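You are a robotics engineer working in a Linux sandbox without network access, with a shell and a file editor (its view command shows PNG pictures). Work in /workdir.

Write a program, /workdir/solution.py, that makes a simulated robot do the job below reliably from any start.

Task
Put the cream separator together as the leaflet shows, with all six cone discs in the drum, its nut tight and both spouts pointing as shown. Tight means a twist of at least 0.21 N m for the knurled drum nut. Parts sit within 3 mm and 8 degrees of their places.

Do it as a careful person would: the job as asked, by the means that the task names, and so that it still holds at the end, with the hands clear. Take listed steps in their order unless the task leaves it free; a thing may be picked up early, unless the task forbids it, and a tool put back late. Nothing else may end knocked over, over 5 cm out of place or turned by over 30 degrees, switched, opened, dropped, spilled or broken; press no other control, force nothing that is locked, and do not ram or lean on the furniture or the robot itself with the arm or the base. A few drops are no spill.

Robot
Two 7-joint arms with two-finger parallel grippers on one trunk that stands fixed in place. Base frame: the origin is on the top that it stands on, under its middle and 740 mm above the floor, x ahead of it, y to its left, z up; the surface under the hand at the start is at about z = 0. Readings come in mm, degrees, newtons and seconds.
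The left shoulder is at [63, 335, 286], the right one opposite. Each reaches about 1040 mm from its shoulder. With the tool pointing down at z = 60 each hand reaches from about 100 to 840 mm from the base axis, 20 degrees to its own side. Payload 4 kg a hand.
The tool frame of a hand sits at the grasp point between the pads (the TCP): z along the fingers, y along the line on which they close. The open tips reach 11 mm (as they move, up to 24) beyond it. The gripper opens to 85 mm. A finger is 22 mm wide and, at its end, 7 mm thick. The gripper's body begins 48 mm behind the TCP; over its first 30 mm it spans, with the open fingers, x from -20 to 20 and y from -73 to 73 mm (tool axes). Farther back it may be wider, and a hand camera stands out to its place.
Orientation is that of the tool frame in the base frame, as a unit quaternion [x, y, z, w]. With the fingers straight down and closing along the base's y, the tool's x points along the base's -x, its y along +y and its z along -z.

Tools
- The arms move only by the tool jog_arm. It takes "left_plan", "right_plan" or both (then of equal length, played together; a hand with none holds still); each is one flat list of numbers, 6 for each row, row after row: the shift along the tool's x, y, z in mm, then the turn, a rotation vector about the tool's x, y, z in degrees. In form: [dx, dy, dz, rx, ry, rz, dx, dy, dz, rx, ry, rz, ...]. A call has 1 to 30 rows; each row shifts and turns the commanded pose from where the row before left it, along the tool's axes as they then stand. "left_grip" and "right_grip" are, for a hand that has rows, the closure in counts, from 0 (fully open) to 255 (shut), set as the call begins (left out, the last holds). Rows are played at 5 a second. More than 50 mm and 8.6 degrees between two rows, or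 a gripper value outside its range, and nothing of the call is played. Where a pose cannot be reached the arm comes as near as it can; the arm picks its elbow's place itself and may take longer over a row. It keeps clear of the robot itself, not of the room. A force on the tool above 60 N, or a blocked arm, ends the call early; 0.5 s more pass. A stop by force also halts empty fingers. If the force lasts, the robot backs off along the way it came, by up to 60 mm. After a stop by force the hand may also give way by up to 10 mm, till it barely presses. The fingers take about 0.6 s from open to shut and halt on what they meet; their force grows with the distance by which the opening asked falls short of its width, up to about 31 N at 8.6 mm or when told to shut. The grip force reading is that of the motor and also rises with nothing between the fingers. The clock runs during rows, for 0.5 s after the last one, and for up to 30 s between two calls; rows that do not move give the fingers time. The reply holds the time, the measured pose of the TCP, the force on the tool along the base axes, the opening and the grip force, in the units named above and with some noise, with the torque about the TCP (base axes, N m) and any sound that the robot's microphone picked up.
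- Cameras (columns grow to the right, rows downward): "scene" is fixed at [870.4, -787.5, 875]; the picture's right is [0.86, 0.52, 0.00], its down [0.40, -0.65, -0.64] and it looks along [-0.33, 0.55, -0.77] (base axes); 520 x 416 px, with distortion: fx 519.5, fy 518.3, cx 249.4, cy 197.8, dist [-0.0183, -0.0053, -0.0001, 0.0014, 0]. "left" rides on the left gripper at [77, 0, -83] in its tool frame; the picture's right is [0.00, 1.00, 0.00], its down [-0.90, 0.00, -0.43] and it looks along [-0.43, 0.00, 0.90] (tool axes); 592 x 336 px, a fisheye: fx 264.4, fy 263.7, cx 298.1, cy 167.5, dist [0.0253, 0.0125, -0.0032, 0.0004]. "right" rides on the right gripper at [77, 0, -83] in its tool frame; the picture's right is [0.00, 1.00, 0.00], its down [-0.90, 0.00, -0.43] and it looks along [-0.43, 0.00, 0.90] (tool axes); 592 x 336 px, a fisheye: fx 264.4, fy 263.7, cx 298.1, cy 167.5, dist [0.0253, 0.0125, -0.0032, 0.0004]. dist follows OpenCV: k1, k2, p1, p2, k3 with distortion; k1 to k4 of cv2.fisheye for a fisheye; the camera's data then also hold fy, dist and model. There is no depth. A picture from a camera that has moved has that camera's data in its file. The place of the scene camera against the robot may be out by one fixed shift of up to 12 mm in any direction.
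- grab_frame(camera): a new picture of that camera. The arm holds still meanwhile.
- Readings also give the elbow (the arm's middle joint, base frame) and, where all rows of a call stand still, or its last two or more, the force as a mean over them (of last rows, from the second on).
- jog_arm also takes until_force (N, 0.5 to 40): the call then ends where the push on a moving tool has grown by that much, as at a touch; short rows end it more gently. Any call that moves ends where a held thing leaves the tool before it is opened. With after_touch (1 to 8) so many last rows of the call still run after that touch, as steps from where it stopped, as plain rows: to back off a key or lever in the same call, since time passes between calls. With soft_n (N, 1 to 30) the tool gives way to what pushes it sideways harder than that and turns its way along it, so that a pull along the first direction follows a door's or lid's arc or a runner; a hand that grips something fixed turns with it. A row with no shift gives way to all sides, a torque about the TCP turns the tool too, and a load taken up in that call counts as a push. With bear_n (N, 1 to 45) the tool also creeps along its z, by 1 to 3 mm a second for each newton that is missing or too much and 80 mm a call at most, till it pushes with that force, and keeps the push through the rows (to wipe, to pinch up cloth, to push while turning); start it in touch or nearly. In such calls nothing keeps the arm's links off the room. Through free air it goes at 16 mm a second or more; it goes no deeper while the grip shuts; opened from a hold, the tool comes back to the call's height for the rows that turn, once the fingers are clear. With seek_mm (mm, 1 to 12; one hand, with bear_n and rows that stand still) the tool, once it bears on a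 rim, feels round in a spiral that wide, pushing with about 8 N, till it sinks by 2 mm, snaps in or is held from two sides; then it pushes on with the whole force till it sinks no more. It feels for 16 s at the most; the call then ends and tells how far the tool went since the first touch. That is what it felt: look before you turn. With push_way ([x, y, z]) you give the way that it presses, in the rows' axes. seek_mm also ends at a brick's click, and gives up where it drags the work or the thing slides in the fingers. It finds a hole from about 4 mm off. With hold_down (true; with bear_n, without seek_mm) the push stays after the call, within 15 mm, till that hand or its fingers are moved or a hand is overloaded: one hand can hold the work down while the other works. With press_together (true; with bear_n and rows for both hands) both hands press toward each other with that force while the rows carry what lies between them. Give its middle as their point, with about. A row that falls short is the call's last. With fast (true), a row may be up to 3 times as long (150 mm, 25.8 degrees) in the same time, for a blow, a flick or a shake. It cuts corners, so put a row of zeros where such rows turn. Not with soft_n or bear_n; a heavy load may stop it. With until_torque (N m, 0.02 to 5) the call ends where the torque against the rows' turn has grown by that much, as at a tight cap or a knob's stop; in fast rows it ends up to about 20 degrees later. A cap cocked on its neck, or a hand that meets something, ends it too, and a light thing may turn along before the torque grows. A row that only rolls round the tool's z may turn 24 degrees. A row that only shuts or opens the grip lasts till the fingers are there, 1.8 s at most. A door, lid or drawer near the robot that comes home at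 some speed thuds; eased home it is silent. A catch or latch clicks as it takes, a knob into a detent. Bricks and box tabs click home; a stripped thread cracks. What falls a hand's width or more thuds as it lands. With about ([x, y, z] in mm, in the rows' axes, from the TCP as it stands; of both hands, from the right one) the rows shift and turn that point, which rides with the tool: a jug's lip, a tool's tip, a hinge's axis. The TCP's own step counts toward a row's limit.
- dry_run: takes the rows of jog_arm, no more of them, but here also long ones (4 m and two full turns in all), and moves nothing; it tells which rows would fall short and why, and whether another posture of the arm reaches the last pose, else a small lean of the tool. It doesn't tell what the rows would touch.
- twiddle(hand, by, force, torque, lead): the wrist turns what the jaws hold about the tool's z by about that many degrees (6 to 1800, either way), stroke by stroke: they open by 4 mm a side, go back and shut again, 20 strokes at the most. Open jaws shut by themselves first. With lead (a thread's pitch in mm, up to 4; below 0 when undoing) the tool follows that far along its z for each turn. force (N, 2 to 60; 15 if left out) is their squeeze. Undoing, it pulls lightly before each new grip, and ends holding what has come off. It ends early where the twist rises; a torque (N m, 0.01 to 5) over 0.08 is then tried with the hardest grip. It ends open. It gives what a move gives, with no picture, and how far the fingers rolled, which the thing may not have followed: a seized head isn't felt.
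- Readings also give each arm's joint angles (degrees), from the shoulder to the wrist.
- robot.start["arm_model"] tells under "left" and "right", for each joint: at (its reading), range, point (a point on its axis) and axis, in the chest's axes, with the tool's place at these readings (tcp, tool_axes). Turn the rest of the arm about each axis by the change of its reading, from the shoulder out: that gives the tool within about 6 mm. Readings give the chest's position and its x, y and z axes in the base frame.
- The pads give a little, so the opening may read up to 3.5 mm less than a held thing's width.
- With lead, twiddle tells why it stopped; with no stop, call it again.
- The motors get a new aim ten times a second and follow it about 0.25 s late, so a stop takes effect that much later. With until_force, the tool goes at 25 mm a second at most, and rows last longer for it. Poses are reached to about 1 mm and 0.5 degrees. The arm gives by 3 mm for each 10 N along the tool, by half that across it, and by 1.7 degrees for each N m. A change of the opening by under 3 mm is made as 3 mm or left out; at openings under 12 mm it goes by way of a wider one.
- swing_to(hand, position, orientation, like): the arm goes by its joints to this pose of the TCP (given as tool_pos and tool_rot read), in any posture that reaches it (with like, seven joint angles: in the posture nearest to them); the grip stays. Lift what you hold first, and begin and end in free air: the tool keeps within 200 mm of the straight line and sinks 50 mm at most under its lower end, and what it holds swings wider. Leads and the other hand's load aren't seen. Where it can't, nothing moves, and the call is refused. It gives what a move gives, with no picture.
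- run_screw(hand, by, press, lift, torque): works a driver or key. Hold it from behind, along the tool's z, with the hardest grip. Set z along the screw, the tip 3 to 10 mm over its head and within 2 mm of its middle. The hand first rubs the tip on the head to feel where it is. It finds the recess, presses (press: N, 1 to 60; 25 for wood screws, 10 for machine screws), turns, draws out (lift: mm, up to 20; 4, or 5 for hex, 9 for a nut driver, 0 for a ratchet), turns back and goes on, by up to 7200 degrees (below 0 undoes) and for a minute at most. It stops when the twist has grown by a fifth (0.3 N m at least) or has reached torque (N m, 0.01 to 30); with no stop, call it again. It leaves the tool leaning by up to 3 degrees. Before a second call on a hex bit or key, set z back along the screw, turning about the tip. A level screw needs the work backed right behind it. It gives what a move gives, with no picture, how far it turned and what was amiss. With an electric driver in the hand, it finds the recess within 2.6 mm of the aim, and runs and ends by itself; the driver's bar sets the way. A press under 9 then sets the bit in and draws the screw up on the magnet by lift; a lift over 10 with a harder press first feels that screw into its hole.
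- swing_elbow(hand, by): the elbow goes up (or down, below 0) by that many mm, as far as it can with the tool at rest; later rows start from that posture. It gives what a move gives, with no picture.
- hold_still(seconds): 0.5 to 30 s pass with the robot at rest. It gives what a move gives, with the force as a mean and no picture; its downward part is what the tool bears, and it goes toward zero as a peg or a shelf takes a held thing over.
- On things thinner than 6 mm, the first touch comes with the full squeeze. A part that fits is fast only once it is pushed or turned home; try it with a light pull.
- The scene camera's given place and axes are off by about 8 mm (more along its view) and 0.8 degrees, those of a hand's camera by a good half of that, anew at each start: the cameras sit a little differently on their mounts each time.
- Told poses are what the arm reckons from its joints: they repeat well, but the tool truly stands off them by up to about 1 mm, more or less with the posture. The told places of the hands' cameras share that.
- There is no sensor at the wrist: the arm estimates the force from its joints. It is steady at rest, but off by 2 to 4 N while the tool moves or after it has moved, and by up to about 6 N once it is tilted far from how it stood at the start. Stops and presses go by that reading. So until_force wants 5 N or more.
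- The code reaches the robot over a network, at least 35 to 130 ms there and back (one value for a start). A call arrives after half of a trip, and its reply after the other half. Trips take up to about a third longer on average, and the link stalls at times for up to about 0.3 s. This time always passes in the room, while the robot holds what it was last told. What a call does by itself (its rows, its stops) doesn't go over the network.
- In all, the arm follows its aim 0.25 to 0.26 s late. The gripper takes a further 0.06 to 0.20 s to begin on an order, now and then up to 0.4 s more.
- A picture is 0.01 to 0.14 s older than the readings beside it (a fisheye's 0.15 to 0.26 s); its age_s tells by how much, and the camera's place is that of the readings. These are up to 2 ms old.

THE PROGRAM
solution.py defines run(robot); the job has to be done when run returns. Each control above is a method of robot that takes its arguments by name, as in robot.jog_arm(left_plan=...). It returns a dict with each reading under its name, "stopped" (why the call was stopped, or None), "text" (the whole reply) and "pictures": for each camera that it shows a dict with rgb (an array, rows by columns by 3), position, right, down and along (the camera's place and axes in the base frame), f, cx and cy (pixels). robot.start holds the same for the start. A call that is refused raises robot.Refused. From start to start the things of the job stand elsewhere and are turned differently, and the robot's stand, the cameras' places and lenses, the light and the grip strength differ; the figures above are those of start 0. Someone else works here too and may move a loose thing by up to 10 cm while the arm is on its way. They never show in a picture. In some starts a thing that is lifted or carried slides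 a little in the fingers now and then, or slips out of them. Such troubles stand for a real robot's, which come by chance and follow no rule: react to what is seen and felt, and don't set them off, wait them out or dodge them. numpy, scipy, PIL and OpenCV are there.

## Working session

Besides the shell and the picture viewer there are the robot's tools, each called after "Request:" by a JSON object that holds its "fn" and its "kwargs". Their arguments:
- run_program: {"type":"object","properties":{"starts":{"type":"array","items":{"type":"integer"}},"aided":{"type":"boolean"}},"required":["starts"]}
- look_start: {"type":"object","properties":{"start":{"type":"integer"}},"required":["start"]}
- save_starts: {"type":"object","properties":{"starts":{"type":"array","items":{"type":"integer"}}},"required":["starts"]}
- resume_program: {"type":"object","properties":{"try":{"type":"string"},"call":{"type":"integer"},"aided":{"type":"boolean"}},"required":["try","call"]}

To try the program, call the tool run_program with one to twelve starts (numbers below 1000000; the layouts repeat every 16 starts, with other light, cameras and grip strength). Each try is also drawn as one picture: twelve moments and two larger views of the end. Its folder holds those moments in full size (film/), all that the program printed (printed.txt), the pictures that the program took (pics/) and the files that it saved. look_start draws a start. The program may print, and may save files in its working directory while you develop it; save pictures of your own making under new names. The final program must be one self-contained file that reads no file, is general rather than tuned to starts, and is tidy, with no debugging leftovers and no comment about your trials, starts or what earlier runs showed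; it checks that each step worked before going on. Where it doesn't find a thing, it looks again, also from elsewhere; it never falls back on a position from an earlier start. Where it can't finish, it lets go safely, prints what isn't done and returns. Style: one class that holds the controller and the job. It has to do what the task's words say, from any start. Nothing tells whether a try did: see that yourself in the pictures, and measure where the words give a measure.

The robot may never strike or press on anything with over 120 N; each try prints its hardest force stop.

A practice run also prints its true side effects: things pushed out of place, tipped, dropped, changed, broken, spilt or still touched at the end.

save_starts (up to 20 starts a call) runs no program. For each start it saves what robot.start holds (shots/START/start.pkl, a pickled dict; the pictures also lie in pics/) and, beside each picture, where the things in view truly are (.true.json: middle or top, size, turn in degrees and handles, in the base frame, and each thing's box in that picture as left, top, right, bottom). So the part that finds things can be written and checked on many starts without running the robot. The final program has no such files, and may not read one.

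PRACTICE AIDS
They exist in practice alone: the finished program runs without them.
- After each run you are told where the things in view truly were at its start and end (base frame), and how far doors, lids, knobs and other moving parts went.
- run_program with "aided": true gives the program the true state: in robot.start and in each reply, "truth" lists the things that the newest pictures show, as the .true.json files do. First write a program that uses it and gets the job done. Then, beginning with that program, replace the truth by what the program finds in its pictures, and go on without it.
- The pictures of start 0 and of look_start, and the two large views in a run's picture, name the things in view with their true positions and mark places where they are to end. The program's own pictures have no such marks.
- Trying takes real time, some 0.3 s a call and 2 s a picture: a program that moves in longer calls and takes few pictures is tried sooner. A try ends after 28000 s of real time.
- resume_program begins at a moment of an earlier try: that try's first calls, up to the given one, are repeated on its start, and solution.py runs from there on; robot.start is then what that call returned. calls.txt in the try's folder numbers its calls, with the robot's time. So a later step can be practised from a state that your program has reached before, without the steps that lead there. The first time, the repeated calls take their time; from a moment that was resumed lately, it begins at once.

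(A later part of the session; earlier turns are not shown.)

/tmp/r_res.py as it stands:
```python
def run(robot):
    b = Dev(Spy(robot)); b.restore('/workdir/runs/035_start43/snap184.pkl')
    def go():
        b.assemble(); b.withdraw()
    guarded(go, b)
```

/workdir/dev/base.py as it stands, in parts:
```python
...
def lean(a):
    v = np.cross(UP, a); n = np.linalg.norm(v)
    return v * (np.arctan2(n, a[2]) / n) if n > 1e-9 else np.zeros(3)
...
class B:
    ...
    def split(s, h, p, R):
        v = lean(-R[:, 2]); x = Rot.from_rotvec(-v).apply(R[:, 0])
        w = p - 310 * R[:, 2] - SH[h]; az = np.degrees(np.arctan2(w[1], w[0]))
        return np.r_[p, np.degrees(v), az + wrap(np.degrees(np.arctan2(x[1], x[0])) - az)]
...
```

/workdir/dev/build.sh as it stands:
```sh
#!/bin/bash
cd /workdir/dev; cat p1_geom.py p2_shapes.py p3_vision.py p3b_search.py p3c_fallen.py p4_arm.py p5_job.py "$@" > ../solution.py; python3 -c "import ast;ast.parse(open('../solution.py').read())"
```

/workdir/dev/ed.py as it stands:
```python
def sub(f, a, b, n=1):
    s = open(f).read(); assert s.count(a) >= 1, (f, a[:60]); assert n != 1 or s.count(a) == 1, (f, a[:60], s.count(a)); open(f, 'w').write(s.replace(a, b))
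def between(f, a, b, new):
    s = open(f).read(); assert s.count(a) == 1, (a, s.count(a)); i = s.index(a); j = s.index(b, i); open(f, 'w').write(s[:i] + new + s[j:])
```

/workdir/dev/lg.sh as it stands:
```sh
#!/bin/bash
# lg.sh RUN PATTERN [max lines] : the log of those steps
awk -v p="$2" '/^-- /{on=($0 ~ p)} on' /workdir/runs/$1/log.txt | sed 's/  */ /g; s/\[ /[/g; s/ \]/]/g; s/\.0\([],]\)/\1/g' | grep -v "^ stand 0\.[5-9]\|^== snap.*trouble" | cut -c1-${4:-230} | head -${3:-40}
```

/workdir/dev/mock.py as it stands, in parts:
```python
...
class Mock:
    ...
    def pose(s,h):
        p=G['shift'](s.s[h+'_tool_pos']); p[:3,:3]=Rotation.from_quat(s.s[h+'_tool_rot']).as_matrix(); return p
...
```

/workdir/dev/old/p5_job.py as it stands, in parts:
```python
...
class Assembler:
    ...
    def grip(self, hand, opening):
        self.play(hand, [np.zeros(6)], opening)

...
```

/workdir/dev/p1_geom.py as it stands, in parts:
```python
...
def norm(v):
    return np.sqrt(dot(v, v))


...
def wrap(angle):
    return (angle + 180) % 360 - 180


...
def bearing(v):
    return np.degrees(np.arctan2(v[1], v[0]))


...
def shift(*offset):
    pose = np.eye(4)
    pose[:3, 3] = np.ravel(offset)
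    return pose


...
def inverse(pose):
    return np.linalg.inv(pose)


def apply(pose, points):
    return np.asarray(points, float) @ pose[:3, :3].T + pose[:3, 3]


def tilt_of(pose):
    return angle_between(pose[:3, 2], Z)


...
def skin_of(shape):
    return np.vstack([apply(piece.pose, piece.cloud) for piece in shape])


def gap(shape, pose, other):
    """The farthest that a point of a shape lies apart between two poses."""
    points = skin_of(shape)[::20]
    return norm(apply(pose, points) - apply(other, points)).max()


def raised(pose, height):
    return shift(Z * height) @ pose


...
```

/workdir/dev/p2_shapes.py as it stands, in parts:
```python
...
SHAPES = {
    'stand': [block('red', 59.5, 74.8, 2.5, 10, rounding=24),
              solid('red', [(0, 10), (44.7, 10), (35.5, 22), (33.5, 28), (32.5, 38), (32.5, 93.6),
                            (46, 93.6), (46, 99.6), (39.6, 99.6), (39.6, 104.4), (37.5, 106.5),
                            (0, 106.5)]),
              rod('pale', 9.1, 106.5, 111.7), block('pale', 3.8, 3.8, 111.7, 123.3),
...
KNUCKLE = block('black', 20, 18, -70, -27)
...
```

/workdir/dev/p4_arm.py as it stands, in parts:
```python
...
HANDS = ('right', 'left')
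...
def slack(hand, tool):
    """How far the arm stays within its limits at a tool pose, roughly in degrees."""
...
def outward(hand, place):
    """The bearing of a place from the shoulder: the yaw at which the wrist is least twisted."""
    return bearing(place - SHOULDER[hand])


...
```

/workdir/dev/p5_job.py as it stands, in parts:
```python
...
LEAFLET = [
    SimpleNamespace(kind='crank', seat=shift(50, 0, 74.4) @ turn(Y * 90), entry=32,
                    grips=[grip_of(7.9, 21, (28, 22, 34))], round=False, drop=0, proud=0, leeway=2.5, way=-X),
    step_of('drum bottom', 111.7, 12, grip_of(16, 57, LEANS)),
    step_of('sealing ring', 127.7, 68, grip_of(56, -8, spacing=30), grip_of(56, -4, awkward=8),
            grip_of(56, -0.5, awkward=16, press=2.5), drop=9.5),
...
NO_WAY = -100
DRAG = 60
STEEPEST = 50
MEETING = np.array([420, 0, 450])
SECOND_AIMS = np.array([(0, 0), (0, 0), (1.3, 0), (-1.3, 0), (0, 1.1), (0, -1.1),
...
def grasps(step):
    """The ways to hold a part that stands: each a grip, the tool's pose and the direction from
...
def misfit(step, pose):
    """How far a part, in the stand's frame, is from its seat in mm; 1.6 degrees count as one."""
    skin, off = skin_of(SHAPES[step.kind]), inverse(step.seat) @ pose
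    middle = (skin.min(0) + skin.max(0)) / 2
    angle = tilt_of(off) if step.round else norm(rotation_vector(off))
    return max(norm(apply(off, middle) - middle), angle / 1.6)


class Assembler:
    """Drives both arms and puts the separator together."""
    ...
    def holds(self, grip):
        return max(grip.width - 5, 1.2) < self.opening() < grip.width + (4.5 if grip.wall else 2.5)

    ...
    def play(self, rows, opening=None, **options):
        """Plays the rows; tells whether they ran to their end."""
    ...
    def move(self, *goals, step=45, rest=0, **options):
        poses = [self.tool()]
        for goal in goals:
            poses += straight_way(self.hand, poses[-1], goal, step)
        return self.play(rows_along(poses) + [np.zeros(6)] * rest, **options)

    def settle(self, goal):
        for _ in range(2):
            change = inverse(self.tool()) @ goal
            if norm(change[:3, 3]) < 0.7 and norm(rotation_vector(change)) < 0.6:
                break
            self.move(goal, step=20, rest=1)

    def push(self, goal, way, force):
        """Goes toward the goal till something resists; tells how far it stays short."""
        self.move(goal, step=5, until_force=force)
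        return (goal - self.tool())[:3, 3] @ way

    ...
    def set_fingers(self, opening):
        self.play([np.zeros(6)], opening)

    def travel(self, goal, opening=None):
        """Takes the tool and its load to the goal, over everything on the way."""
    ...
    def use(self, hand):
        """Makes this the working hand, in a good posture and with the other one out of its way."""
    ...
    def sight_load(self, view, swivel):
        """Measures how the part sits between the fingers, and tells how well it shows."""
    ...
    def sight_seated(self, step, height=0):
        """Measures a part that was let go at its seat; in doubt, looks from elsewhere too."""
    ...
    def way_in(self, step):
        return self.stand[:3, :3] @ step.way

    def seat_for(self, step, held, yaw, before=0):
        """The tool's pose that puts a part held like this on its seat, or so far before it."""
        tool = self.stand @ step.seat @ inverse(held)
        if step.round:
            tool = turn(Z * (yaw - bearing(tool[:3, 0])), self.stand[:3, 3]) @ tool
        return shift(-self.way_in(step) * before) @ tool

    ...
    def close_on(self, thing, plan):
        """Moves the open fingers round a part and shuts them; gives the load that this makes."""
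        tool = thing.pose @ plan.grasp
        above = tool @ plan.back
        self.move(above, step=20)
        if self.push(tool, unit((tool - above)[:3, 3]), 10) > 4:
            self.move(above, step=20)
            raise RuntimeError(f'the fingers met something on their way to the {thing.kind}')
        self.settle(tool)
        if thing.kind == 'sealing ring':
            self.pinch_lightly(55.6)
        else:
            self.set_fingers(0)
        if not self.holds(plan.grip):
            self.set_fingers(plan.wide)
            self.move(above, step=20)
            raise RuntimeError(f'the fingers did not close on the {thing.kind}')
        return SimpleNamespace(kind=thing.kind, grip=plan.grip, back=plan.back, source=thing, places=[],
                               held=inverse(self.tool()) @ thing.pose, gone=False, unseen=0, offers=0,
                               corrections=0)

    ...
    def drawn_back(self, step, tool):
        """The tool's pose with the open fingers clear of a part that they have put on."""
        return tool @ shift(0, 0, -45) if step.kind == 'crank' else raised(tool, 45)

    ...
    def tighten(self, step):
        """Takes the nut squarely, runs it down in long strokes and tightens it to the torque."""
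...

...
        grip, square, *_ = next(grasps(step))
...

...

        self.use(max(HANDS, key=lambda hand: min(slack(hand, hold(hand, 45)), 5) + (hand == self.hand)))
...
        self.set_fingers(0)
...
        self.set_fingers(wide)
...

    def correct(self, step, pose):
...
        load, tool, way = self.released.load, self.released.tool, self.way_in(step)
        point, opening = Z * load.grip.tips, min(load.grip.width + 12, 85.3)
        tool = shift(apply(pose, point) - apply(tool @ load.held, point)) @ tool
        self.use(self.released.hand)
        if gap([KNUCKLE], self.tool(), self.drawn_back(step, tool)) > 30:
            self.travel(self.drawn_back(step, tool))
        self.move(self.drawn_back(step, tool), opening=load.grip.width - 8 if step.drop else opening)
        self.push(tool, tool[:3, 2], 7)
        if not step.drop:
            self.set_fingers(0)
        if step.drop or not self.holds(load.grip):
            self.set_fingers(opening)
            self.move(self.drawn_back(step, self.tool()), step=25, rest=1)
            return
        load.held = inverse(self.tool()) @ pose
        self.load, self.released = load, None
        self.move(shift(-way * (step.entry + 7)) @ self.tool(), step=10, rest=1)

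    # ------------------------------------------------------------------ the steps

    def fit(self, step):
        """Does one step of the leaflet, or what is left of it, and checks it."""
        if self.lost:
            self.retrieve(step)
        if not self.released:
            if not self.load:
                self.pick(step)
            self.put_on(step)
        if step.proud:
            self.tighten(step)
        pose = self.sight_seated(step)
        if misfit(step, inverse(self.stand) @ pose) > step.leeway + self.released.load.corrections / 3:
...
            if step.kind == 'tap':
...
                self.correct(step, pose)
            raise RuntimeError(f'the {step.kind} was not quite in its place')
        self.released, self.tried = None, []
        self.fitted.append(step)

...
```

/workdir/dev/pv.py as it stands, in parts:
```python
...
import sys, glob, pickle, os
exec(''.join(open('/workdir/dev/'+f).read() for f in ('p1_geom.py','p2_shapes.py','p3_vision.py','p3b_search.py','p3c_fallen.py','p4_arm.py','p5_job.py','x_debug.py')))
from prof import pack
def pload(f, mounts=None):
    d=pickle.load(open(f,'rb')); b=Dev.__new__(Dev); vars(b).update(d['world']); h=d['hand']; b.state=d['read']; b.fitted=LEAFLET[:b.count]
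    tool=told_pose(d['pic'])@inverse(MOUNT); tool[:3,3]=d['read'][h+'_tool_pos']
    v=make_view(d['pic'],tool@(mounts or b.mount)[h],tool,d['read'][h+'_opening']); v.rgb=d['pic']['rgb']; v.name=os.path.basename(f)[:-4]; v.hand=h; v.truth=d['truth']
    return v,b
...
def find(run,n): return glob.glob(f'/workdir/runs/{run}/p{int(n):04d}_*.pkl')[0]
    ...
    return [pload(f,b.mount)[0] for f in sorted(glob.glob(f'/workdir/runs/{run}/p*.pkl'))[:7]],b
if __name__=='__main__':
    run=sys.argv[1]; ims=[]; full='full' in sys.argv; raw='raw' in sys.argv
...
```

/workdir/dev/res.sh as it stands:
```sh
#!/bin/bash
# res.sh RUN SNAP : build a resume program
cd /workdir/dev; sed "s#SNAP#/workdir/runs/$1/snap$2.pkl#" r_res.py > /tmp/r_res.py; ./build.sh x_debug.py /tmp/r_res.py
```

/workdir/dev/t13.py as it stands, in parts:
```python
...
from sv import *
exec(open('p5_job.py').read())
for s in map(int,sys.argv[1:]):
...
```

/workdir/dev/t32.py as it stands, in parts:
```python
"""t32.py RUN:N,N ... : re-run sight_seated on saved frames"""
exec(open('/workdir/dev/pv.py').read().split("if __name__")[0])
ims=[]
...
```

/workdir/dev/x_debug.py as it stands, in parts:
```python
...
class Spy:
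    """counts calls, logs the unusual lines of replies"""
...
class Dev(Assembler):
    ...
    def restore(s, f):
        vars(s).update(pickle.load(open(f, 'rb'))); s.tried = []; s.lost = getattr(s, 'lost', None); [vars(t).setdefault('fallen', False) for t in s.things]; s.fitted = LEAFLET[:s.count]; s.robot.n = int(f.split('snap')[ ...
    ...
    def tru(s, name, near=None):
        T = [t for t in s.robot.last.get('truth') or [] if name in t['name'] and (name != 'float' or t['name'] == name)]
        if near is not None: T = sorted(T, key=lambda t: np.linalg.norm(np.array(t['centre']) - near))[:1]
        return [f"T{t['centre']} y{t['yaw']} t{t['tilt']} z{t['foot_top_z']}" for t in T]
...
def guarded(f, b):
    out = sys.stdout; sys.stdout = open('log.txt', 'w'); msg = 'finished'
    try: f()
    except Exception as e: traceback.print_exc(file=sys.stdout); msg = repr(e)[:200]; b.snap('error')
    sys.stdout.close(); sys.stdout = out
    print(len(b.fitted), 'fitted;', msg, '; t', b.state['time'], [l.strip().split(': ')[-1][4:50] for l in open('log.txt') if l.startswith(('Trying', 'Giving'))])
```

```bash
cd /workdir/dev; python3 - <<'EOF'
import sys; sys.path.insert(0,'/workdir/dev')
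from ed import *
between('p5_job.py','    def correct(self','    # ------------------------------------------------------------------ the steps','''    def stand_upright(self, step, pose):
        """Rights the tap, which has play in its socket: the fingers shut on it along its lean."""
        grip, square, *_ = next(grasps(step))
        proud, wide = max((pose - self.stand @ step.seat)[2, 3], 0), grip.width + 34

        def hold(hand, height):
            middle = outward(hand, self.stand[:3, 3])
            turned = wrap(2 * (bearing(pose[:3, 2]) + 90 - middle)) / 2
            return self.seat_for(step, inverse(square), middle + turned, height)

        self.use(max(HANDS, key=lambda hand: min(slack(hand, hold(hand, 45)), 5) + (hand == self.hand)))
        self.travel(hold(self.hand, proud + 45), wide)
        self.push(hold(self.hand, proud), -Z, 7)
        self.settle(hold(self.hand, proud))
        self.set_fingers(0)
        if proud > 2:
            self.push(hold(self.hand, -1), -Z, 7)
        self.set_fingers(wide)
        self.move(hold(self.hand, 45), step=25, rest=1)

    def correct(self, step, pose):
        """Presses down a part that was dropped into place, or takes any other off again."""
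        load, tool, way = self.released.load, self.released.tool, self.way_in(step)
        point, opening = Z * load.grip.tips, min(load.grip.width + 12, 85.3)
        tool = shift(apply(pose, point) - apply(tool @ load.held, point)) @ tool
        self.use(self.released.hand)
        if gap([KNUCKLE], self.tool(), self.drawn_back(step, tool)) > 30:
            self.travel(self.drawn_back(step, tool))
        self.move(self.drawn_back(step, tool), opening=load.grip.width - 8 if step.drop else opening)
        self.push(tool, tool[:3, 2], 7)
        if not step.drop:
            self.set_fingers(0)
        if step.drop or not self.holds(load.grip):
            self.set_fingers(opening)
            self.move(self.drawn_back(step, self.tool()), step=25, rest=1)
            return
        load.held = inverse(self.tool()) @ pose
        self.load, self.released = load, None
        self.move(shift(-way * (step.entry + 7)) @ self.tool(), step=10, rest=1)

''')
sub('p5_job.py','''            if not step.proud:
                self.correct(step, pose)
''','''            self.released.load.corrections += 1
            if step.kind == 'tap':
                self.stand_upright(step, pose)
            elif not step.proud:
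                self.correct(step, pose)
''')
EOF
cat r_res.py; ls ../runs/046_start105/snap3[5-9]* ../runs/046_start102/snap4[0-4]*; sed -n 370,380p ../runs/046_start105/calls.txt | cut -c1-100
```

```text
def run(robot):
    b = Dev(Spy(robot)); b.restore('SNAP')
    def go():
        b.assemble(); b.withdraw()
    guarded(go, b)
../runs/046_start102/snap419.pkl
../runs/046_start102/snap429.pkl
../runs/046_start102/snap439.pkl
../runs/046_start102/snap449.pkl
../runs/046_start105/snap360.pkl
../runs/046_start105/snap385.pkl
../runs/046_start105/snap395.pkl
370 703.4 s jog_arm
371 703.5 s grab_frame
372 704.7 s jog_arm
373 706.5 s jog_arm
374 707.7 s jog_arm
375 709.0 s jog_arm
376 709.1 s grab_frame
377 712.1 s jog_arm
378 712.2 s grab_frame
379 715.8 s jog_arm
380 717.1 s jog_arm
```

```bash
cd /workdir/dev; ./res.sh 046_start105 385
```

```text
(no output)
```

Request:
{"fn": "resume_program", "kwargs": {"try": "046_start105", "call": 385}}

```text
start 105: the program ran to its end; ended at 762 s after 20 calls; force stops 0; side effects: none; picture: runs/047_start105/film.png
truly, at the start (base frame, mm): separator stand middle [517.0, -174.0, 62.0], turned 95.0 degrees; crank middle [461.0, 61.0, 21.0], turned 89.0 degrees; drum bottom middle [497.0, -504.0, 52.0], turned 86.0 degrees; sealing ring middle [503.0, -420.0, 24.0], turned 86.0 degrees; cone disc middle [657.0, -516.0, 29.0], turned 86.0 degrees; cone disc middle [663.0, -431.0, 29.0], turned 86.0 degrees; cone disc middle [668.0, -346.0, 29.0], turned 86.0 degrees; cone disc middle [577.0, -510.0, 29.0], turned 86.0 degrees; cone disc middle [583.0, -425.0, 29.0], turned 86.0 degrees; cone disc middle [589.0, -340.0, 29.0], turned 86.0 degrees; drum hood middle [509.0, -335.0, 35.0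], turned 86.0 degrees; skim milk spout middle [670.0, 87.0, 44.0], turned 39.0 degrees; cream spout middle [566.0, 94.0, 31.0], turned 139.0 degrees; float chamber middle [707.0, 335.0, 27.0], turned 86.0 degrees; float middle [417.0, -527.0, 24.0], turned -154.0 degrees; milk tank middle [560.0, 333.0, 49.0], turned 172.0 degrees
truly, at the end (base frame, mm): separator stand middle [517.0, -174.0, 62.0], turned 95.0 degrees; crank middle [510.0, -102.0, 47.0], turned 95.0 degrees; drum bottom middle [518.0, -185.0, 154.0], turned 86.0 degrees; sealing ring middle [517.0, -185.0, 130.0], turned 140.0 degrees; cone disc middle [518.0, -185.0, 162.0], turned 95.0 degrees; cone disc middle [518.0, -185.0, 158.0], turned 97.0 degrees; cone disc middle [518.0, -185.0, 153.0], turned 98.0 degrees; cone disc middle [517.0, -185.0, 149.0], turned 96.0 degrees; cone disc middle [517.0, -185.0, 144.0], turned 95.0 degrees; cone disc middle [517.0, -185.0, 140.0], turned 95.0 degrees; drum hood middle [517.0, -186.0, 156.0], turned 91.0 degrees; skim milk spout middle [538.0, -196.0, 134.0], turned 95.0 degrees; cream spout middle [537.0, -170.0, 183.0], turned 95.0 degrees; float chamber middle [520.0, -186.0, 219.0], turned 71.0 degrees; float middle [519.0, -186.0, 224.0], turned -104.0 degrees; milk tank middle [521.0, -186.0, 277.0], turned -179.0 degrees
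17 fitted; finished ; t 762.3 ['tap was not quite in its place.', 'tap was not quite in its place.']
```

```bash
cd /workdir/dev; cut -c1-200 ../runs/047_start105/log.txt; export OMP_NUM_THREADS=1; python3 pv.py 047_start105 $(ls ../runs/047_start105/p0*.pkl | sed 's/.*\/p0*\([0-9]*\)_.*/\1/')
```

```text
-- 16 tap
  stand 0.45 d [ 2.2  0.8 -0.1] yaw 95.4 []
  stand 0.64 d [ 0.8 -0.1 -0. ] yaw 95.2 []
  check 0.57 [-0.7 -2.   0.4] z[0.4 8. ] yaw 0.0 misfit 5.0 p0388_r_tap []
  push short 0.0 off [ 0.1 -0.1  0. ] F [-2.4, -3.3, 1.0] n 390
  shut 21.3
Trying again: the tap was not quite in its place.
  trouble r pos [521.0, -184.4, 391.8] open 55.3 0.1 q [3, 26, -26, 59, 10, 96, 67] elb -6 n 393
    []
== snap 393 t=739.2 cpu=3 trouble
-- 16 tap
  stand 0.59 d [ 0.1  0.2 -0. ] yaw 95.1 []
  stand 0.66 d [0.3 0.1 0.1] yaw 94.9 []
  check 0.50 [ 0.3 -0.2  1.3] z[-1.3  6.4] yaw 0.0 misfit 5.1 p0396_r_tap []
  push short -0.3 off [ 0.7 -0.4 -0.3] F [-1.7, -1.3, 0.2] n 398
  shut 22.0
Trying again: the tap was not quite in its place.
  trouble r pos [521.3, -183.8, 391.8] open 55.6 0.1 q [2, 26, -27, 59, 12, 96, 80] elb -7 n 403
    []
== snap 403 t=758.4 cpu=6 trouble
-- 16 tap
  stand 0.58 d [-0.4 -0.1 -0. ] yaw 94.7 []
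  check 0.58 [ 0.4 -0.3 -0.7] z[ 1.6 -0.6] yaw 0.0 misfit 2.0 p0404_r_tap []
== snap 404 t=758.4 cpu=6 tap
```

View /workdir/v/a.png

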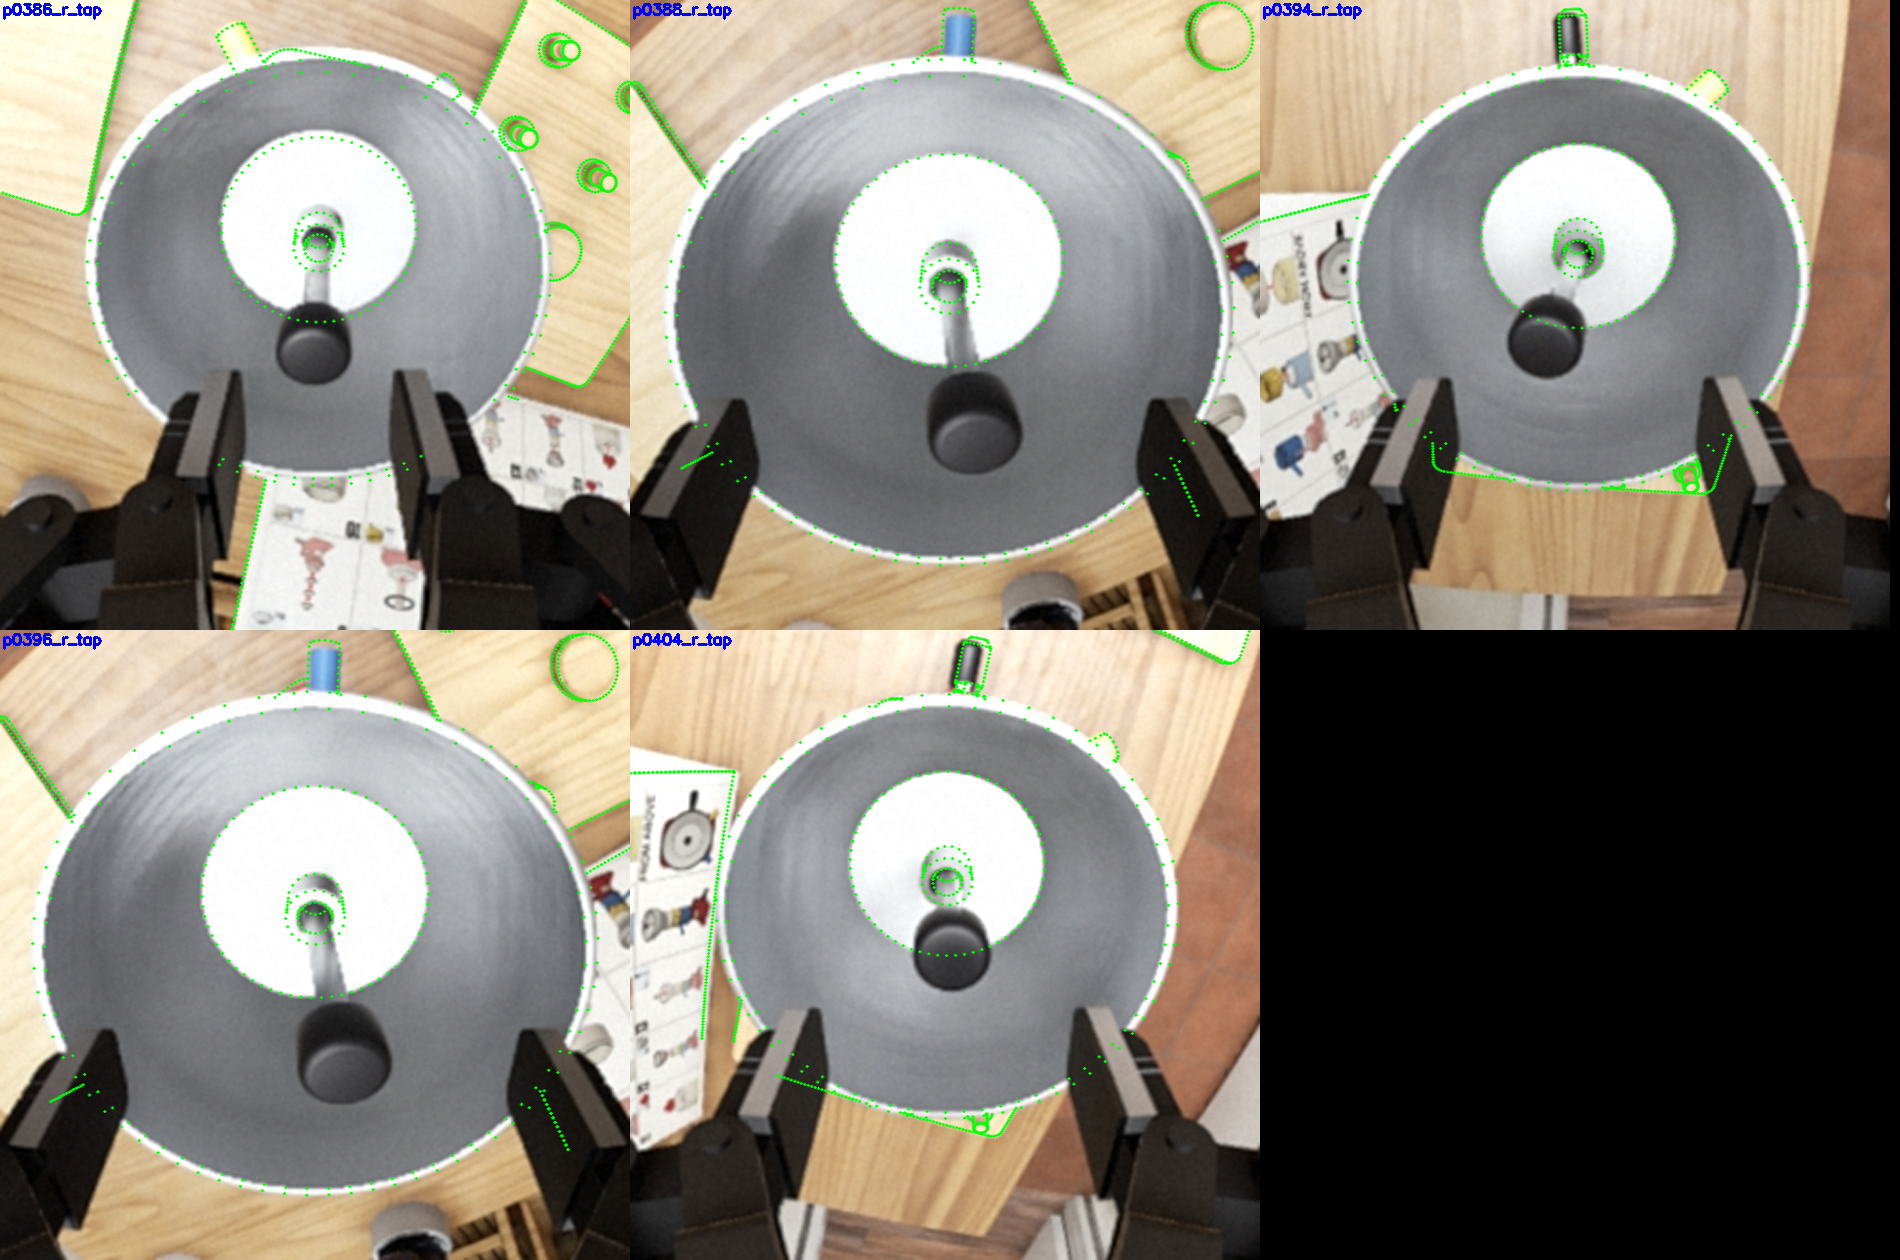

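```bash
cd /workdir/dev; python3 - <<'EOF'
import sys; sys.path.insert(0,'/workdir/dev')
from ed import *
sub('p5_job.py','''        """Rights the tap, which has play in its socket: the fingers shut on it along its lean."""''','''        """Rights the tap, which has play in its socket, between fingers that close along its lean."""''')
sub('p5_job.py','''        self.set_fingers(0)
        if proud > 2:
            self.push(hold(self.hand, -1), -Z, 7)
        self.set_fingers(wide)
''','''        if proud > 3:
            self.set_fingers(0)
            self.push(hold(self.hand, -1), -Z, 7)
        self.play([np.zeros(6)] * 8, grip.width + 2.5)
        self.set_fingers(wide)
''')
EOF
cat > e23.py <<'EOF'
def run(robot):
    b = Dev(Spy(robot)); b.restore('/workdir/runs/046_start105/snap385.pkl'); step = LEAFLET[-1]; b.tag = 'tap'
    def go():
        rng = np.random.default_rng(1); grip, square, *_ = next(grasps(step))
        for k in range(8):
            for j in range(4):
                pose = b.sight_seated(step); print('   tank', b.tru('tank'))
                if misfit(step, inverse(b.stand) @ pose) < 2.5: break
                b.stand_upright(step, pose)
            print('RESULT', k, 'tries', j)
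            way = rng.uniform(0, 360); tool = b.seat_for(step, inverse(square), outward('right', b.stand[:3, 3]) + wrap(2 * way) / 2)
            tool = shift(tool[:3, 1] * 8 * np.sign(wrap(way))) @ tool
            b.travel(raised(tool, 45), 55); b.move(tool, step=20, rest=1); b.set_fingers(25); b.set_fingers(55); b.move(raised(tool, 45), step=25, rest=1)
    guarded(go, b)
EOF
./build.sh x_debug.py e23.py
```

```text
(no output)
```

Request:
{"fn": "resume_program", "kwargs": {"try": "046_start105", "call": 385, "aided": true}}

```text
start 105: the program ran to its end; ended at 985 s after 160 calls; force stops 0; side effects: none; picture: runs/048_start105/film.png
truly, at the start (base frame, mm): separator stand middle [517.0, -174.0, 62.0], turned 95.0 degrees; crank middle [461.0, 61.0, 21.0], turned 89.0 degrees; drum bottom middle [497.0, -504.0, 52.0], turned 86.0 degrees; sealing ring middle [503.0, -420.0, 24.0], turned 86.0 degrees; cone disc middle [657.0, -516.0, 29.0], turned 86.0 degrees; cone disc middle [663.0, -431.0, 29.0], turned 86.0 degrees; cone disc middle [668.0, -346.0, 29.0], turned 86.0 degrees; cone disc middle [577.0, -510.0, 29.0], turned 86.0 degrees; cone disc middle [583.0, -425.0, 29.0], turned 86.0 degrees; cone disc middle [589.0, -340.0, 29.0], turned 86.0 degrees; drum hood middle [509.0, -335.0, 35.0], turned 86.0 degrees; skim milk spout middle [670.0, 87.0, 44.0], turned 39.0 degrees; cream spout middle [566.0, 94.0, 31.0], turned 139.0 degrees; float chamber middle [707.0, 335.0, 27.0], turned 86.0 degrees; float middle [417.0, -527.0, 24.0], turned -154.0 degrees; milk tank middle [560.0, 333.0, 49.0], turned 172.0 degrees
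truly, at the end (base frame, mm): separator stand middle [517.0, -174.0, 62.0], turned 95.0 degrees; crank middle [510.0, -102.0, 47.0], turned 95.0 degrees; skim milk spout middle [538.0, -196.0, 134.0], turned 95.0 degrees; cream spout middle [537.0, -170.0, 183.0], turned 95.0 degrees; float chamber middle [520.0, -186.0, 219.0], turned 71.0 degrees; milk tank middle [521.0, -186.0, 277.0], turned -179.0 degrees; tap rod middle [520.0, -189.0, 293.0], turned 99.0 degrees; right separator board middle [564.0, 151.0, 5.0], turned 89.0 degrees; left separator board middle [543.0, -422.0, 22.0], turned 86.0 degrees
16 fitted; finished ; t 985.1 []
```

```bash
cd /workdir/runs; grep "check\|RESULT\|tank\|rror" 048_start105/log.txt | cut -c1-170
```

```text
  check 0.54 [-1.  -1.8  0.4] z[0.5 8. ] yaw -0.0 misfit 5.0 p0388_r_tap ['T[517.0, -186.0, 293.0] y106.0 t7 z[245.0, 340.0]']
   tank ['T[521.0, -186.0, 277.0] y-179.0 t0 z[234.0, 319.0]']
  check 0.52 [ 0.  -0.3  1. ] z[4.5 5.8] yaw -0.2 misfit 5.8 p0398_r_tap ['T[517.0, -183.0, 292.0] y104.0 t8 z[244.0, 341.0]']
   tank ['T[521.0, -186.0, 277.0] y-179.0 t0 z[234.0, 319.0]']
  check 0.48 [-0.7  2.1  0.7] z[6.1 1.5] yaw -0.1 misfit 5.3 p0406_r_tap ['T[519.0, -182.0, 293.0] y104.0 t7 z[245.0, 340.0]']
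   tank ['T[521.0, -186.0, 277.0] y-179.0 t0 z[234.0, 319.0]']
  check 0.52 [-0.3 -0.  -0.2] z[-0.4  0.5] yaw 0.0 misfit 0.8 p0414_r_tap ['T[522.0, -186.0, 293.0] y104.0 t0 z[246.0, 339.0]']
   tank ['T[521.0, -186.0, 277.0] y-179.0 t0 z[234.0, 319.0]']
RESULT 0 tries 3
  check 0.51 [0.5 1.9 0.2] z[6.2 1.4] yaw -0.1 misfit 6.3 p0422_r_tap ['T[519.0, -181.0, 292.0] y99.0 t7 z[245.0, 340.0]']
   tank ['T[521.0, -186.0, 277.0] y-179.0 t0 z[234.0, 319.0]']
  check 0.49 [ 0.6 -0.2 -0.7] z[ 0.8 -1.2] yaw -0.0 misfit 1.8 p0428_r_tap ['T[523.0, -184.0, 293.0] y97.0 t3 z[245.0, 340.0]']
   tank ['T[521.0, -186.0, 277.0] y-179.0 t0 z[234.0, 319.0]']
RESULT 1 tries 1
  check 0.48 [-0.3  2.2  1.9] z[ 5.5 -3.8] yaw 0.2 misfit 4.5 p0436_r_tap ['T[522.0, -182.0, 293.0] y97.0 t7 z[245.0, 340.0]']
   tank ['T[521.0, -186.0, 277.0] y-179.0 t0 z[234.0, 319.0]']
  check 0.57 [-0.4  0.4 -0.1] z[-0.1 -0.2] yaw -0.0 misfit 0.6 p0443_r_tap ['T[521.0, -186.0, 293.0] y97.0 t0 z[246.0, 339.0]']
   tank ['T[521.0, -186.0, 277.0] y-179.0 t0 z[234.0, 319.0]']
RESULT 2 tries 1
  check 0.48 [-0.9  1.5  0.8] z[-2.9 -6.1] yaw -0.2 misfit 4.8 p0451_r_tap ['T[525.0, -188.0, 293.0] y98.0 t7 z[245.0, 341.0]']
   tank ['T[521.0, -186.0, 277.0] y-179.0 t0 z[234.0, 319.0]']
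  check 0.57 [ 0.   0.2 -0.3] z[-0.4  0.5] yaw 0.0 misfit 0.8 p0457_r_tap ['T[520.0, -185.0, 293.0] y98.0 t0 z[246.0, 339.0]']
   tank ['T[521.0, -186.0, 277.0] y-179.0 t0 z[234.0, 319.0]']
RESULT 3 tries 1
  check 0.49 [0.5 3.1 1.2] z[ 5.7 -2.5] yaw 0.1 misfit 5.3 p0465_r_tap ['T[521.0, -181.0, 293.0] y98.0 t7 z[245.0, 340.0]']
   tank ['T[521.0, -186.0, 277.0] y-179.0 t0 z[234.0, 319.0]']
  check 0.51 [-0.5  0.8 -0.6] z[3.8 3.4] yaw -0.1 misfit 4.5 p0473_r_tap ['T[518.0, -184.0, 293.0] y99.0 t4 z[245.0, 340.0]']
   tank ['T[521.0, -186.0, 277.0] y-179.0 t0 z[234.0, 319.0]']
  check 0.55 [-0.1  0.  -0.1] z[-0.8  0.4] yaw 0.0 misfit 0.9 p0479_r_tap ['T[521.0, -186.0, 293.0] y99.0 t0 z[246.0, 339.0]']
   tank ['T[521.0, -186.0, 277.0] y-179.0 t0 z[234.0, 319.0]']
RESULT 4 tries 2
  check 0.55 [2.4 1.8 1.5] z[-5.4  3.3] yaw 0.1 misfit 5.0 p0487_r_tap ['T[518.0, -189.0, 293.0] y101.0 t7 z[245.0, 341.0]']
   tank ['T[521.0, -186.0, 277.0] y-179.0 t0 z[234.0, 319.0]']
  check 0.47 [-0.9  0.1  0.4] z[2.5 4.3] yaw -0.1 misfit 3.8 p0495_r_tap ['T[518.0, -184.0, 293.0] y100.0 t5 z[245.0, 340.0]']
   tank ['T[521.0, -186.0, 277.0] y-179.0 t0 z[234.0, 319.0]']
  check 0.55 [-0.1 -0.1 -0.3] z[-0.5  0. ] yaw -0.0 misfit 0.6 p0501_r_tap ['T[522.0, -185.0, 293.0] y100.0 t0 z[246.0, 339.0]']
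   tank ['T[521.0, -186.0, 277.0] y-179.0 t0 z[234.0, 319.0]']
RESULT 5 tries 2
  check 0.56 [0.8 2.1 2.1] z[-6.3 -0.9] yaw -0.1 misfit 4.9 p0509_r_tap ['T[521.0, -190.0, 293.0] y100.0 t7 z[245.0, 340.0]']
   tank ['T[521.0, -186.0, 277.0] y-179.0 t0 z[234.0, 319.0]']
  check 0.54 [ 0.9 -0.3  0.6] z[-1.4  4.2] yaw 0.0 misfit 3.2 p0518_r_tap ['T[518.0, -186.0, 293.0] y99.0 t4 z[245.0, 340.0]']
   tank ['T[521.0, -186.0, 277.0] y-179.0 t0 z[234.0, 319.0]']
  check 0.46 [ 0.2 -0.1  0.1] z[0.1 0. ] yaw -0.0 misfit 0.3 p0524_r_tap ['T[521.0, -185.0, 293.0] y100.0 t0 z[246.0, 339.0]']
   tank ['T[521.0, -186.0, 277.0] y-179.0 t0 z[234.0, 319.0]']
RESULT 6 tries 2
  check 0.48 [0.6 3.  0. ] z[ 3.5 -6.5] yaw 0.2 misfit 4.6 p0532_r_tap ['T[524.0, -182.0, 293.0] y100.0 t7 z[245.0, 341.0]']
   tank ['T[521.0, -186.0, 277.0] y-179.0 t0 z[234.0, 319.0]']
  check 0.54 [-0.1  0.3 -0.1] z[-0.3  0.1] yaw -0.0 misfit 0.5 p0540_r_tap ['T[521.0, -186.0, 293.0] y101.0 t0 z[246.0, 339.0]']
   tank ['T[521.0, -186.0, 277.0] y-179.0 t0 z[234.0, 319.0]']
RESULT 7 tries 1
```

```bash
cd /workdir/dev; python3 - <<'EOF'
import sys; sys.path.insert(0,'/workdir/dev')
from ed import *
sub('p5_job.py','''            self.released.load.corrections += 1
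            if step.kind == 'tap':''','''            self.released.load.leniency += 0.1 if step.kind == 'tap' else 0.3
            if step.kind == 'tap':''')
sub('p5_job.py','step.leeway + self.released.load.corrections / 3:','step.leeway + self.released.load.leniency:')
sub('p5_job.py','                               corrections=0)','                               leniency=0)')
sub('p5_job.py','''            self.tighten(step)
        pose = self.sight_seated(step)
''','''            self.tighten(step)
        if step.kind == 'tap':
            self.state = self.robot.hold_still(seconds=TAP_ROCKS)
        pose = self.sight_seated(step)
''')
sub('p5_job.py','DRAG = 60\n','DRAG = 60\nTAP_ROCKS = 4\n')
EOF
cd ../runs; python3 - <<'EOF'
import re,glob,numpy as np
np.set_printoptions(suppress=True,precision=1,linewidth=200)
R=[]
for f in sorted(glob.glob('037*/log.txt')):
    k=None; T={}; tool={}; drift={}
    for l in open(f):
        if l.startswith('-- '): k=l.strip().split(' ',2)[2]
        m=re.match(r'\s+check .* (p\d+_(.)).*T\[(.*?)\]',l)
        if m: T[k]=np.array(m[3].split(','),float); tool[k]=m[2]
        m=re.match(r'\s+stand [\d.]+ d \[(.*?)\]',l)
        if m and k: drift[k]=drift.get(k,0)+np.array(m[1].split(),float)[:2]
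    if 'milk tank' in T and 'float chamber' in T:
        ax=np.mean([T[k][:2] for k in ('drum bottom','drum hood','sealing ring') if k in T],0)
        print(f[:11], 'chamber',tool['float chamber'],T['float chamber'][:2]-ax,'tank',tool['milk tank'],T['milk tank'][:2]-ax, '|', *(f"{k[:5]}{tool.get(k)}{drift[k]}" for k in ('skim milk spout','cream spout','float chamber','float','milk tank','tap') if k in drift))
EOF
```

```text
037_start48 chamber l [-0.3  2. ] tank l [0.7 0. ] | skim r[0.6 0. ] creamr[-0.3  0.1] floatl[0.3 0.5] floatr[-0.5  0.2] milk l[ 0.9 -0.8]
037_start49 chamber l [0.  1.7] tank l [1.  1.7] | skim l[0.3 0.9] creaml[0.  0.2] floatl[0.3 0.3] floatr[-0.5 -0.3] milk l[0.2 1. ] tapNone[ 0.4 -0.1]
037_start50 chamber l [0.3 2. ] tank r [-2.7  0. ] | skim r[ 0.  -0.2] creamr[-0.6 -0.1] floatl[-0.5  1.4] floatr[ 0.6 -0.9] milk r[-0.2 -0.7] tapNone[-1.6 -0.3]
037_start51 chamber l [-1.7 -1.7] tank r [-1.7 -1.7] | skim r[0.5 0.5] creamr[-0.1 -0.9] floatl[-0.6 -1.1] floatr[-0.6  0.8] milk r[0.4 0. ] tapNone[ 0.  -0.5]
037_start52 chamber l [0.3 0.3] tank l [1.3 0.3] | skim l[0.  0.6] creaml[-0.1  0. ] floatl[ 0.7 -0.1] floatr[-0.1 -0.8] milk l[0.1 1.2] tapNone[ 0.4 -0.8]
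037_start53 chamber l [ 1.  -0.3] tank l [-1.  -3.3] | skim l[-0.3 -0.5] creaml[-0.3  0. ] floatl[ 0.5 -0.3] floatr[0.4 0.3] milk l[-1.4  0.4] tapNone[ 1.1 -2.6]
037_start54 chamber l [0.3 0. ] tank r [-0.7  1. ] | skim r[-0.1  0. ] creamr[0.1 0.4] floatl[ 0.9 -0.2] floatr[-0.5  0.4] milk r[-0.6 -0.4] tapNone[0.4 0.2]
037_start56 chamber l [0.  1.7] tank l [0.  0.7] | skim r[ 0.  -0.4] creamr[0.6 0.8] floatl[-0.5  0.3] floatr[0.  0.4] milk l[-0.1 -0.1] tapNone[0.3 0. ]
037_start58 chamber l [-2.   1.3] tank l [-1.   0.3] | skim l[1.4 0. ] creaml[0.7 0.4] floatl[-1.6  0.3] floatr[-1.1  0.2] milk l[1.1 0.4] tapNone[ 0.  -0.5]
037_start60 chamber l [0.  0.7] tank l [1.  0.7] | skim l[-0.6 -0.6] creaml[0.1 0.2] floatl[ 0.2 -0.2] floatr[-0.3  0.2] milk l[0.3 0. ] tapNone[ 0.5 -0.7]
```

```bash
cd /workdir/dev; for s in 53 50 51 49; do ./lg.sh 037_start$s "milk tank" 14 190 | grep -v "plan\|^ fit\|moved\|^--\|snap\|!\["; grep "^  stand" ../runs/037_start$s/log.txt | tail -1 | cut -c1-100; echo; done
```

```text
 push short -0.3 off [-0.2 -0.5 -0.2] F [-0.6, 0.5, -0.8] n 313
 picked l pos [489.9, 335.5, 137.8] open 4.0 28.4 q [-19, 30, -20, 103, 5, 48, -1] elb -7 n 315
 held 0.47 d [3.2 -1.8 -1.9] [1.3 1.5 0.3] open 4.0 p0317_l_milk_tank ['T[512, -95, 297] y-71.0 t2 z[252, 342]'] [513.2 -93.4 254.3]
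 push short 1.3 off [-0.1 -0.9 1.3] F [-0.8, 1.2, 0.5] n 320
 check 0.56 [-1.4 -0.2 -1.2] z[1.4 0.6] yaw -0.1 misfit 1.3 p0323_l_milk_tank ['T[509, -93, 277] y-71.0 t0 z[234, 319]']
  stand 0.68 d [ 0.9  0.2 -0. ] yaw 93.9 ['T[509.0, -79.0, 62.0] y93.0 t0 z[0.0, 124.0]']

 push short 0.1 off [-0.5 0.4 0.1] F [0.2, -0.9, 0.9] n 355
 picked r pos [413, 271.4, 127.4] open 3.2 40.6 q [61, 61, 0, 37, 6, 77, 26] elb 5 n 357
 held 0.47 d [-2.9 0.8 -7.8] [-0.2 0. -0.] open 3.2 p0359_r_milk_tank ['T[516, -187, 302] y96.0 t3 z[255, 349]'] [518.5 -186.4 263.3]
 held 0.48 d [-0.2 0.2 0.3] [-0.2 0. 0.1] open 3.2 p0362_r_milk_tank ['T[519, -186, 286] y96.0 t2 z[240, 332]'] [520.4 -186.1 246.8]
 push short 5.8 off [0.2 0.9 5.8] F [-0.2, -0.9, -1.7] n 364
 held 0.50 d [-0.9 0.5 0.4] [-0.4 -0. 0.2] open 3.2 p0366_r_milk_tank ['T[519, -187, 287] y95.0 t2 z[241, 332]'] [520.4 -187.4 247.2]
 push short 5.3 off [-0.1 0.5 5.3] F [0.9, -0.5, -1.9] n 369
 held 0.54 d [-0.4 0.3 0.4] [-0.2 -0.2 0.] open 3.2 p0371_r_milk_tank ['T[519, -187, 287] y95.0 t2 z[243, 332]'] [519.4 -187.8 247.5]
  stand 0.64 d [ 0.4  0.2 -0. ] yaw 89.2 ['T[520.0, -175.0, 62.0] y90.0 t0 z[0.0, 124.0]']

 push short -0.8 off [0.3 0.2 -0.8] F [-0.8, -0.6, 1.8] n 333
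 picked r pos [367.7, 254.4, 126.7] open 5.3 27.8 q [66, 57, 2, 45, 4, 76, -5] elb 3 n 336
 held 0.46 d [5.5 0.4 -6.6] [-0.3 0.7 0.1] open 5.3 p0338_r_milk_tank ['T[511, -192, 304] y60.0 t3 z[256, 351]'] [513.3 -189.6 265.3]
 held 0.46 d [0.1 -0. -0.1] [-0. 0.2 0.] open 5.3 p0340_r_milk_tank ['T[508, -195, 285] y60.0 t2 z[239, 332]'] [509.5 -192.7 246.8]
 push short 12.8 off [0.2 0.2 12.8] F [-1.2, -0.4, -0.3] n 341
 held 0.45 d [0. 0.2 -0.1] [-0.2 0.2 0.] open 5.3 p0343_r_milk_tank ['T[507, -195, 285] y60.0 t2 z[239, 332]'] [509.1 -192.6 247.1]
 push short 13.0 off [-0.7 0.6 13.] F [-1.1, -1.1, -1.8] n 344
 held 0.45 d [0.2 0.1 0.1] [-0. 0.1 0.] open 5.3 p0346_r_milk_tank ['T[508, -196, 285] y61.0 t2 z[239, 331]'] [509.5 -192.9 246.7]
  stand 0.66 d [ 0.3  0.1 -0.1] yaw 88.4 ['T[511.0, -180.0, 62.0] y88.0 t0 z[0.0, 124.0]']

 push short 0.1 off [-0.1 0.4 0.] F [1.2, 0.4, 1.6] n 392
 picked l pos [342.7, 441.6, 113.4] open 5.6 21.8 q [-20, 18, 22, 133, -42, 36, 64] elb -3 n 394
 held 0.65 d [-0.5 2.1 -2.5] [-1.9 -0.1 0.1] open 5.6 p0396_l_milk_tank ['T[551, -83, 305] y-24.0 t2 z[258, 351]'] [550.5 -84.7 262.3]
 push short 1.6 off [-0.1 -0.1 1.6] F [-1.1, -0.6, 1.8] n 398
 stand 0.47 d [0.2 -0. -0.] yaw 89.9 ['T[551, -74, 62] y89.0 t0 z[0, 124]']
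 check 0.73 [-0.2 0.1 0.1] z[0.2 -0.1] yaw 0.0 misfit 0.2 p0401_l_milk_tank ['T[551, -84, 277] y-24.0 t0 z[234, 319]']
  stand 0.68 d [-0.1  0.8 -0. ] yaw 90.0 ['T[551.0, -74.0, 62.0] y89.0 t0 z[0.0, 124.0]']
```

```bash
cd /workdir/dev; export OMP_NUM_THREADS=1 OPENBLAS_NUM_THREADS=1; cat > t33.py <<'EOF'
"""t33.py kinds.. : first sight_load of each carry at the stand in aided runs, against the truth, for several thresholds"""
import re,io,contextlib as cl
exec(open('/workdir/dev/pv.py').read().split("if __name__")[0].replace("open('/workdir/dev/'+f).read()","open('/workdir/dev/'+f).read().replace('if score < 0.45 else ()','if score < THR[0] else ()')"))
THR=[0.45]
for kind in sys.argv[1:]:
    E={}
    for log in sorted(glob.glob('/workdir/runs/03[57]*/log.txt')+glob.glob('/workdir/runs/04[35]*/log.txt')):
        run=log.split('/')[-2]; prev=''; n=0
        for l in open(log):
            m=re.match(r'\s+held .* p(\d+)_._'+kind.replace(' ','_')+' ',l)
            if m and prev.startswith('  picked') and n<2:
                n+=1; out=[]
                for thr in (0.45,0.6):
                    THR[0]=thr; v,b=pload(find(run,m[1]))
                    if run[:3] in('043','045') and kind in [s.kind for s in LEAFLET[11:]]: b.fitted=LEAFLET[11:11+b.count]
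                    T=[t for t in v.truth or [] if t['name']==kind]
                    if not T or not b.load.grip.to_seat: break
                    vars(b.load).update(unseen=0,gone=False)
                    try: sc=Assembler.sight_load(b,v,b.load.grip.swivel)
                    except RuntimeError: sc=0
                    p=v.tool@b.load.held; sk=skin_of(SHAPES[kind]); c=apply(p,(sk.min(0)+sk.max(0))/2)
                    t=min(T,key=lambda t:norm(t['centre']-c)); e=(c-t['centre'])@v.tool[:3,:3]
                    E.setdefault(thr,[]).append(e); out.append(f'{sc:.2f} {e.round(1)} t{tilt_of(p):.1f}')
                if out and (np.abs(E[0.45][-1]-E[0.6][-1]).max()>0.3 or norm(E[0.6][-1])>2.2): print(run,m[1],*out,'T t',t['tilt'],sep=' | ')
            prev=l
    for thr,e in E.items(): e=np.array(e); print(kind,thr,len(e),'mean',e.mean(0).round(1),'sd',e.std(0).round(1),'max',np.abs(e).max(0).round(1))
EOF
(python3 t33.py "milk tank" "float" "drum hood" > /tmp/a1.txt 2>&1 & python3 t33.py "float chamber" "cone disc" "drum bottom" "sealing ring" > /tmp/a2.txt 2>&1; wait); cat /tmp/a1.txt /tmp/a2.txt | cut -c1-160
```

```text
Traceback (most recent call last):
  File "/workdir/dev/t33.py", line 19, in <module>
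    try: sc=Assembler.sight_load(b,v,b.load.grip.swivel)
                                     ^^^^^^^^^^^^^^^^^^
AttributeError: 'types.SimpleNamespace' object has no attribute 'swivel'
Traceback (most recent call last):
  File "/workdir/dev/t33.py", line 19, in <module>
    try: sc=Assembler.sight_load(b,v,b.load.grip.swivel)
                                     ^^^^^^^^^^^^^^^^^^
AttributeError: 'types.SimpleNamespace' object has no attribute 'swivel'
```

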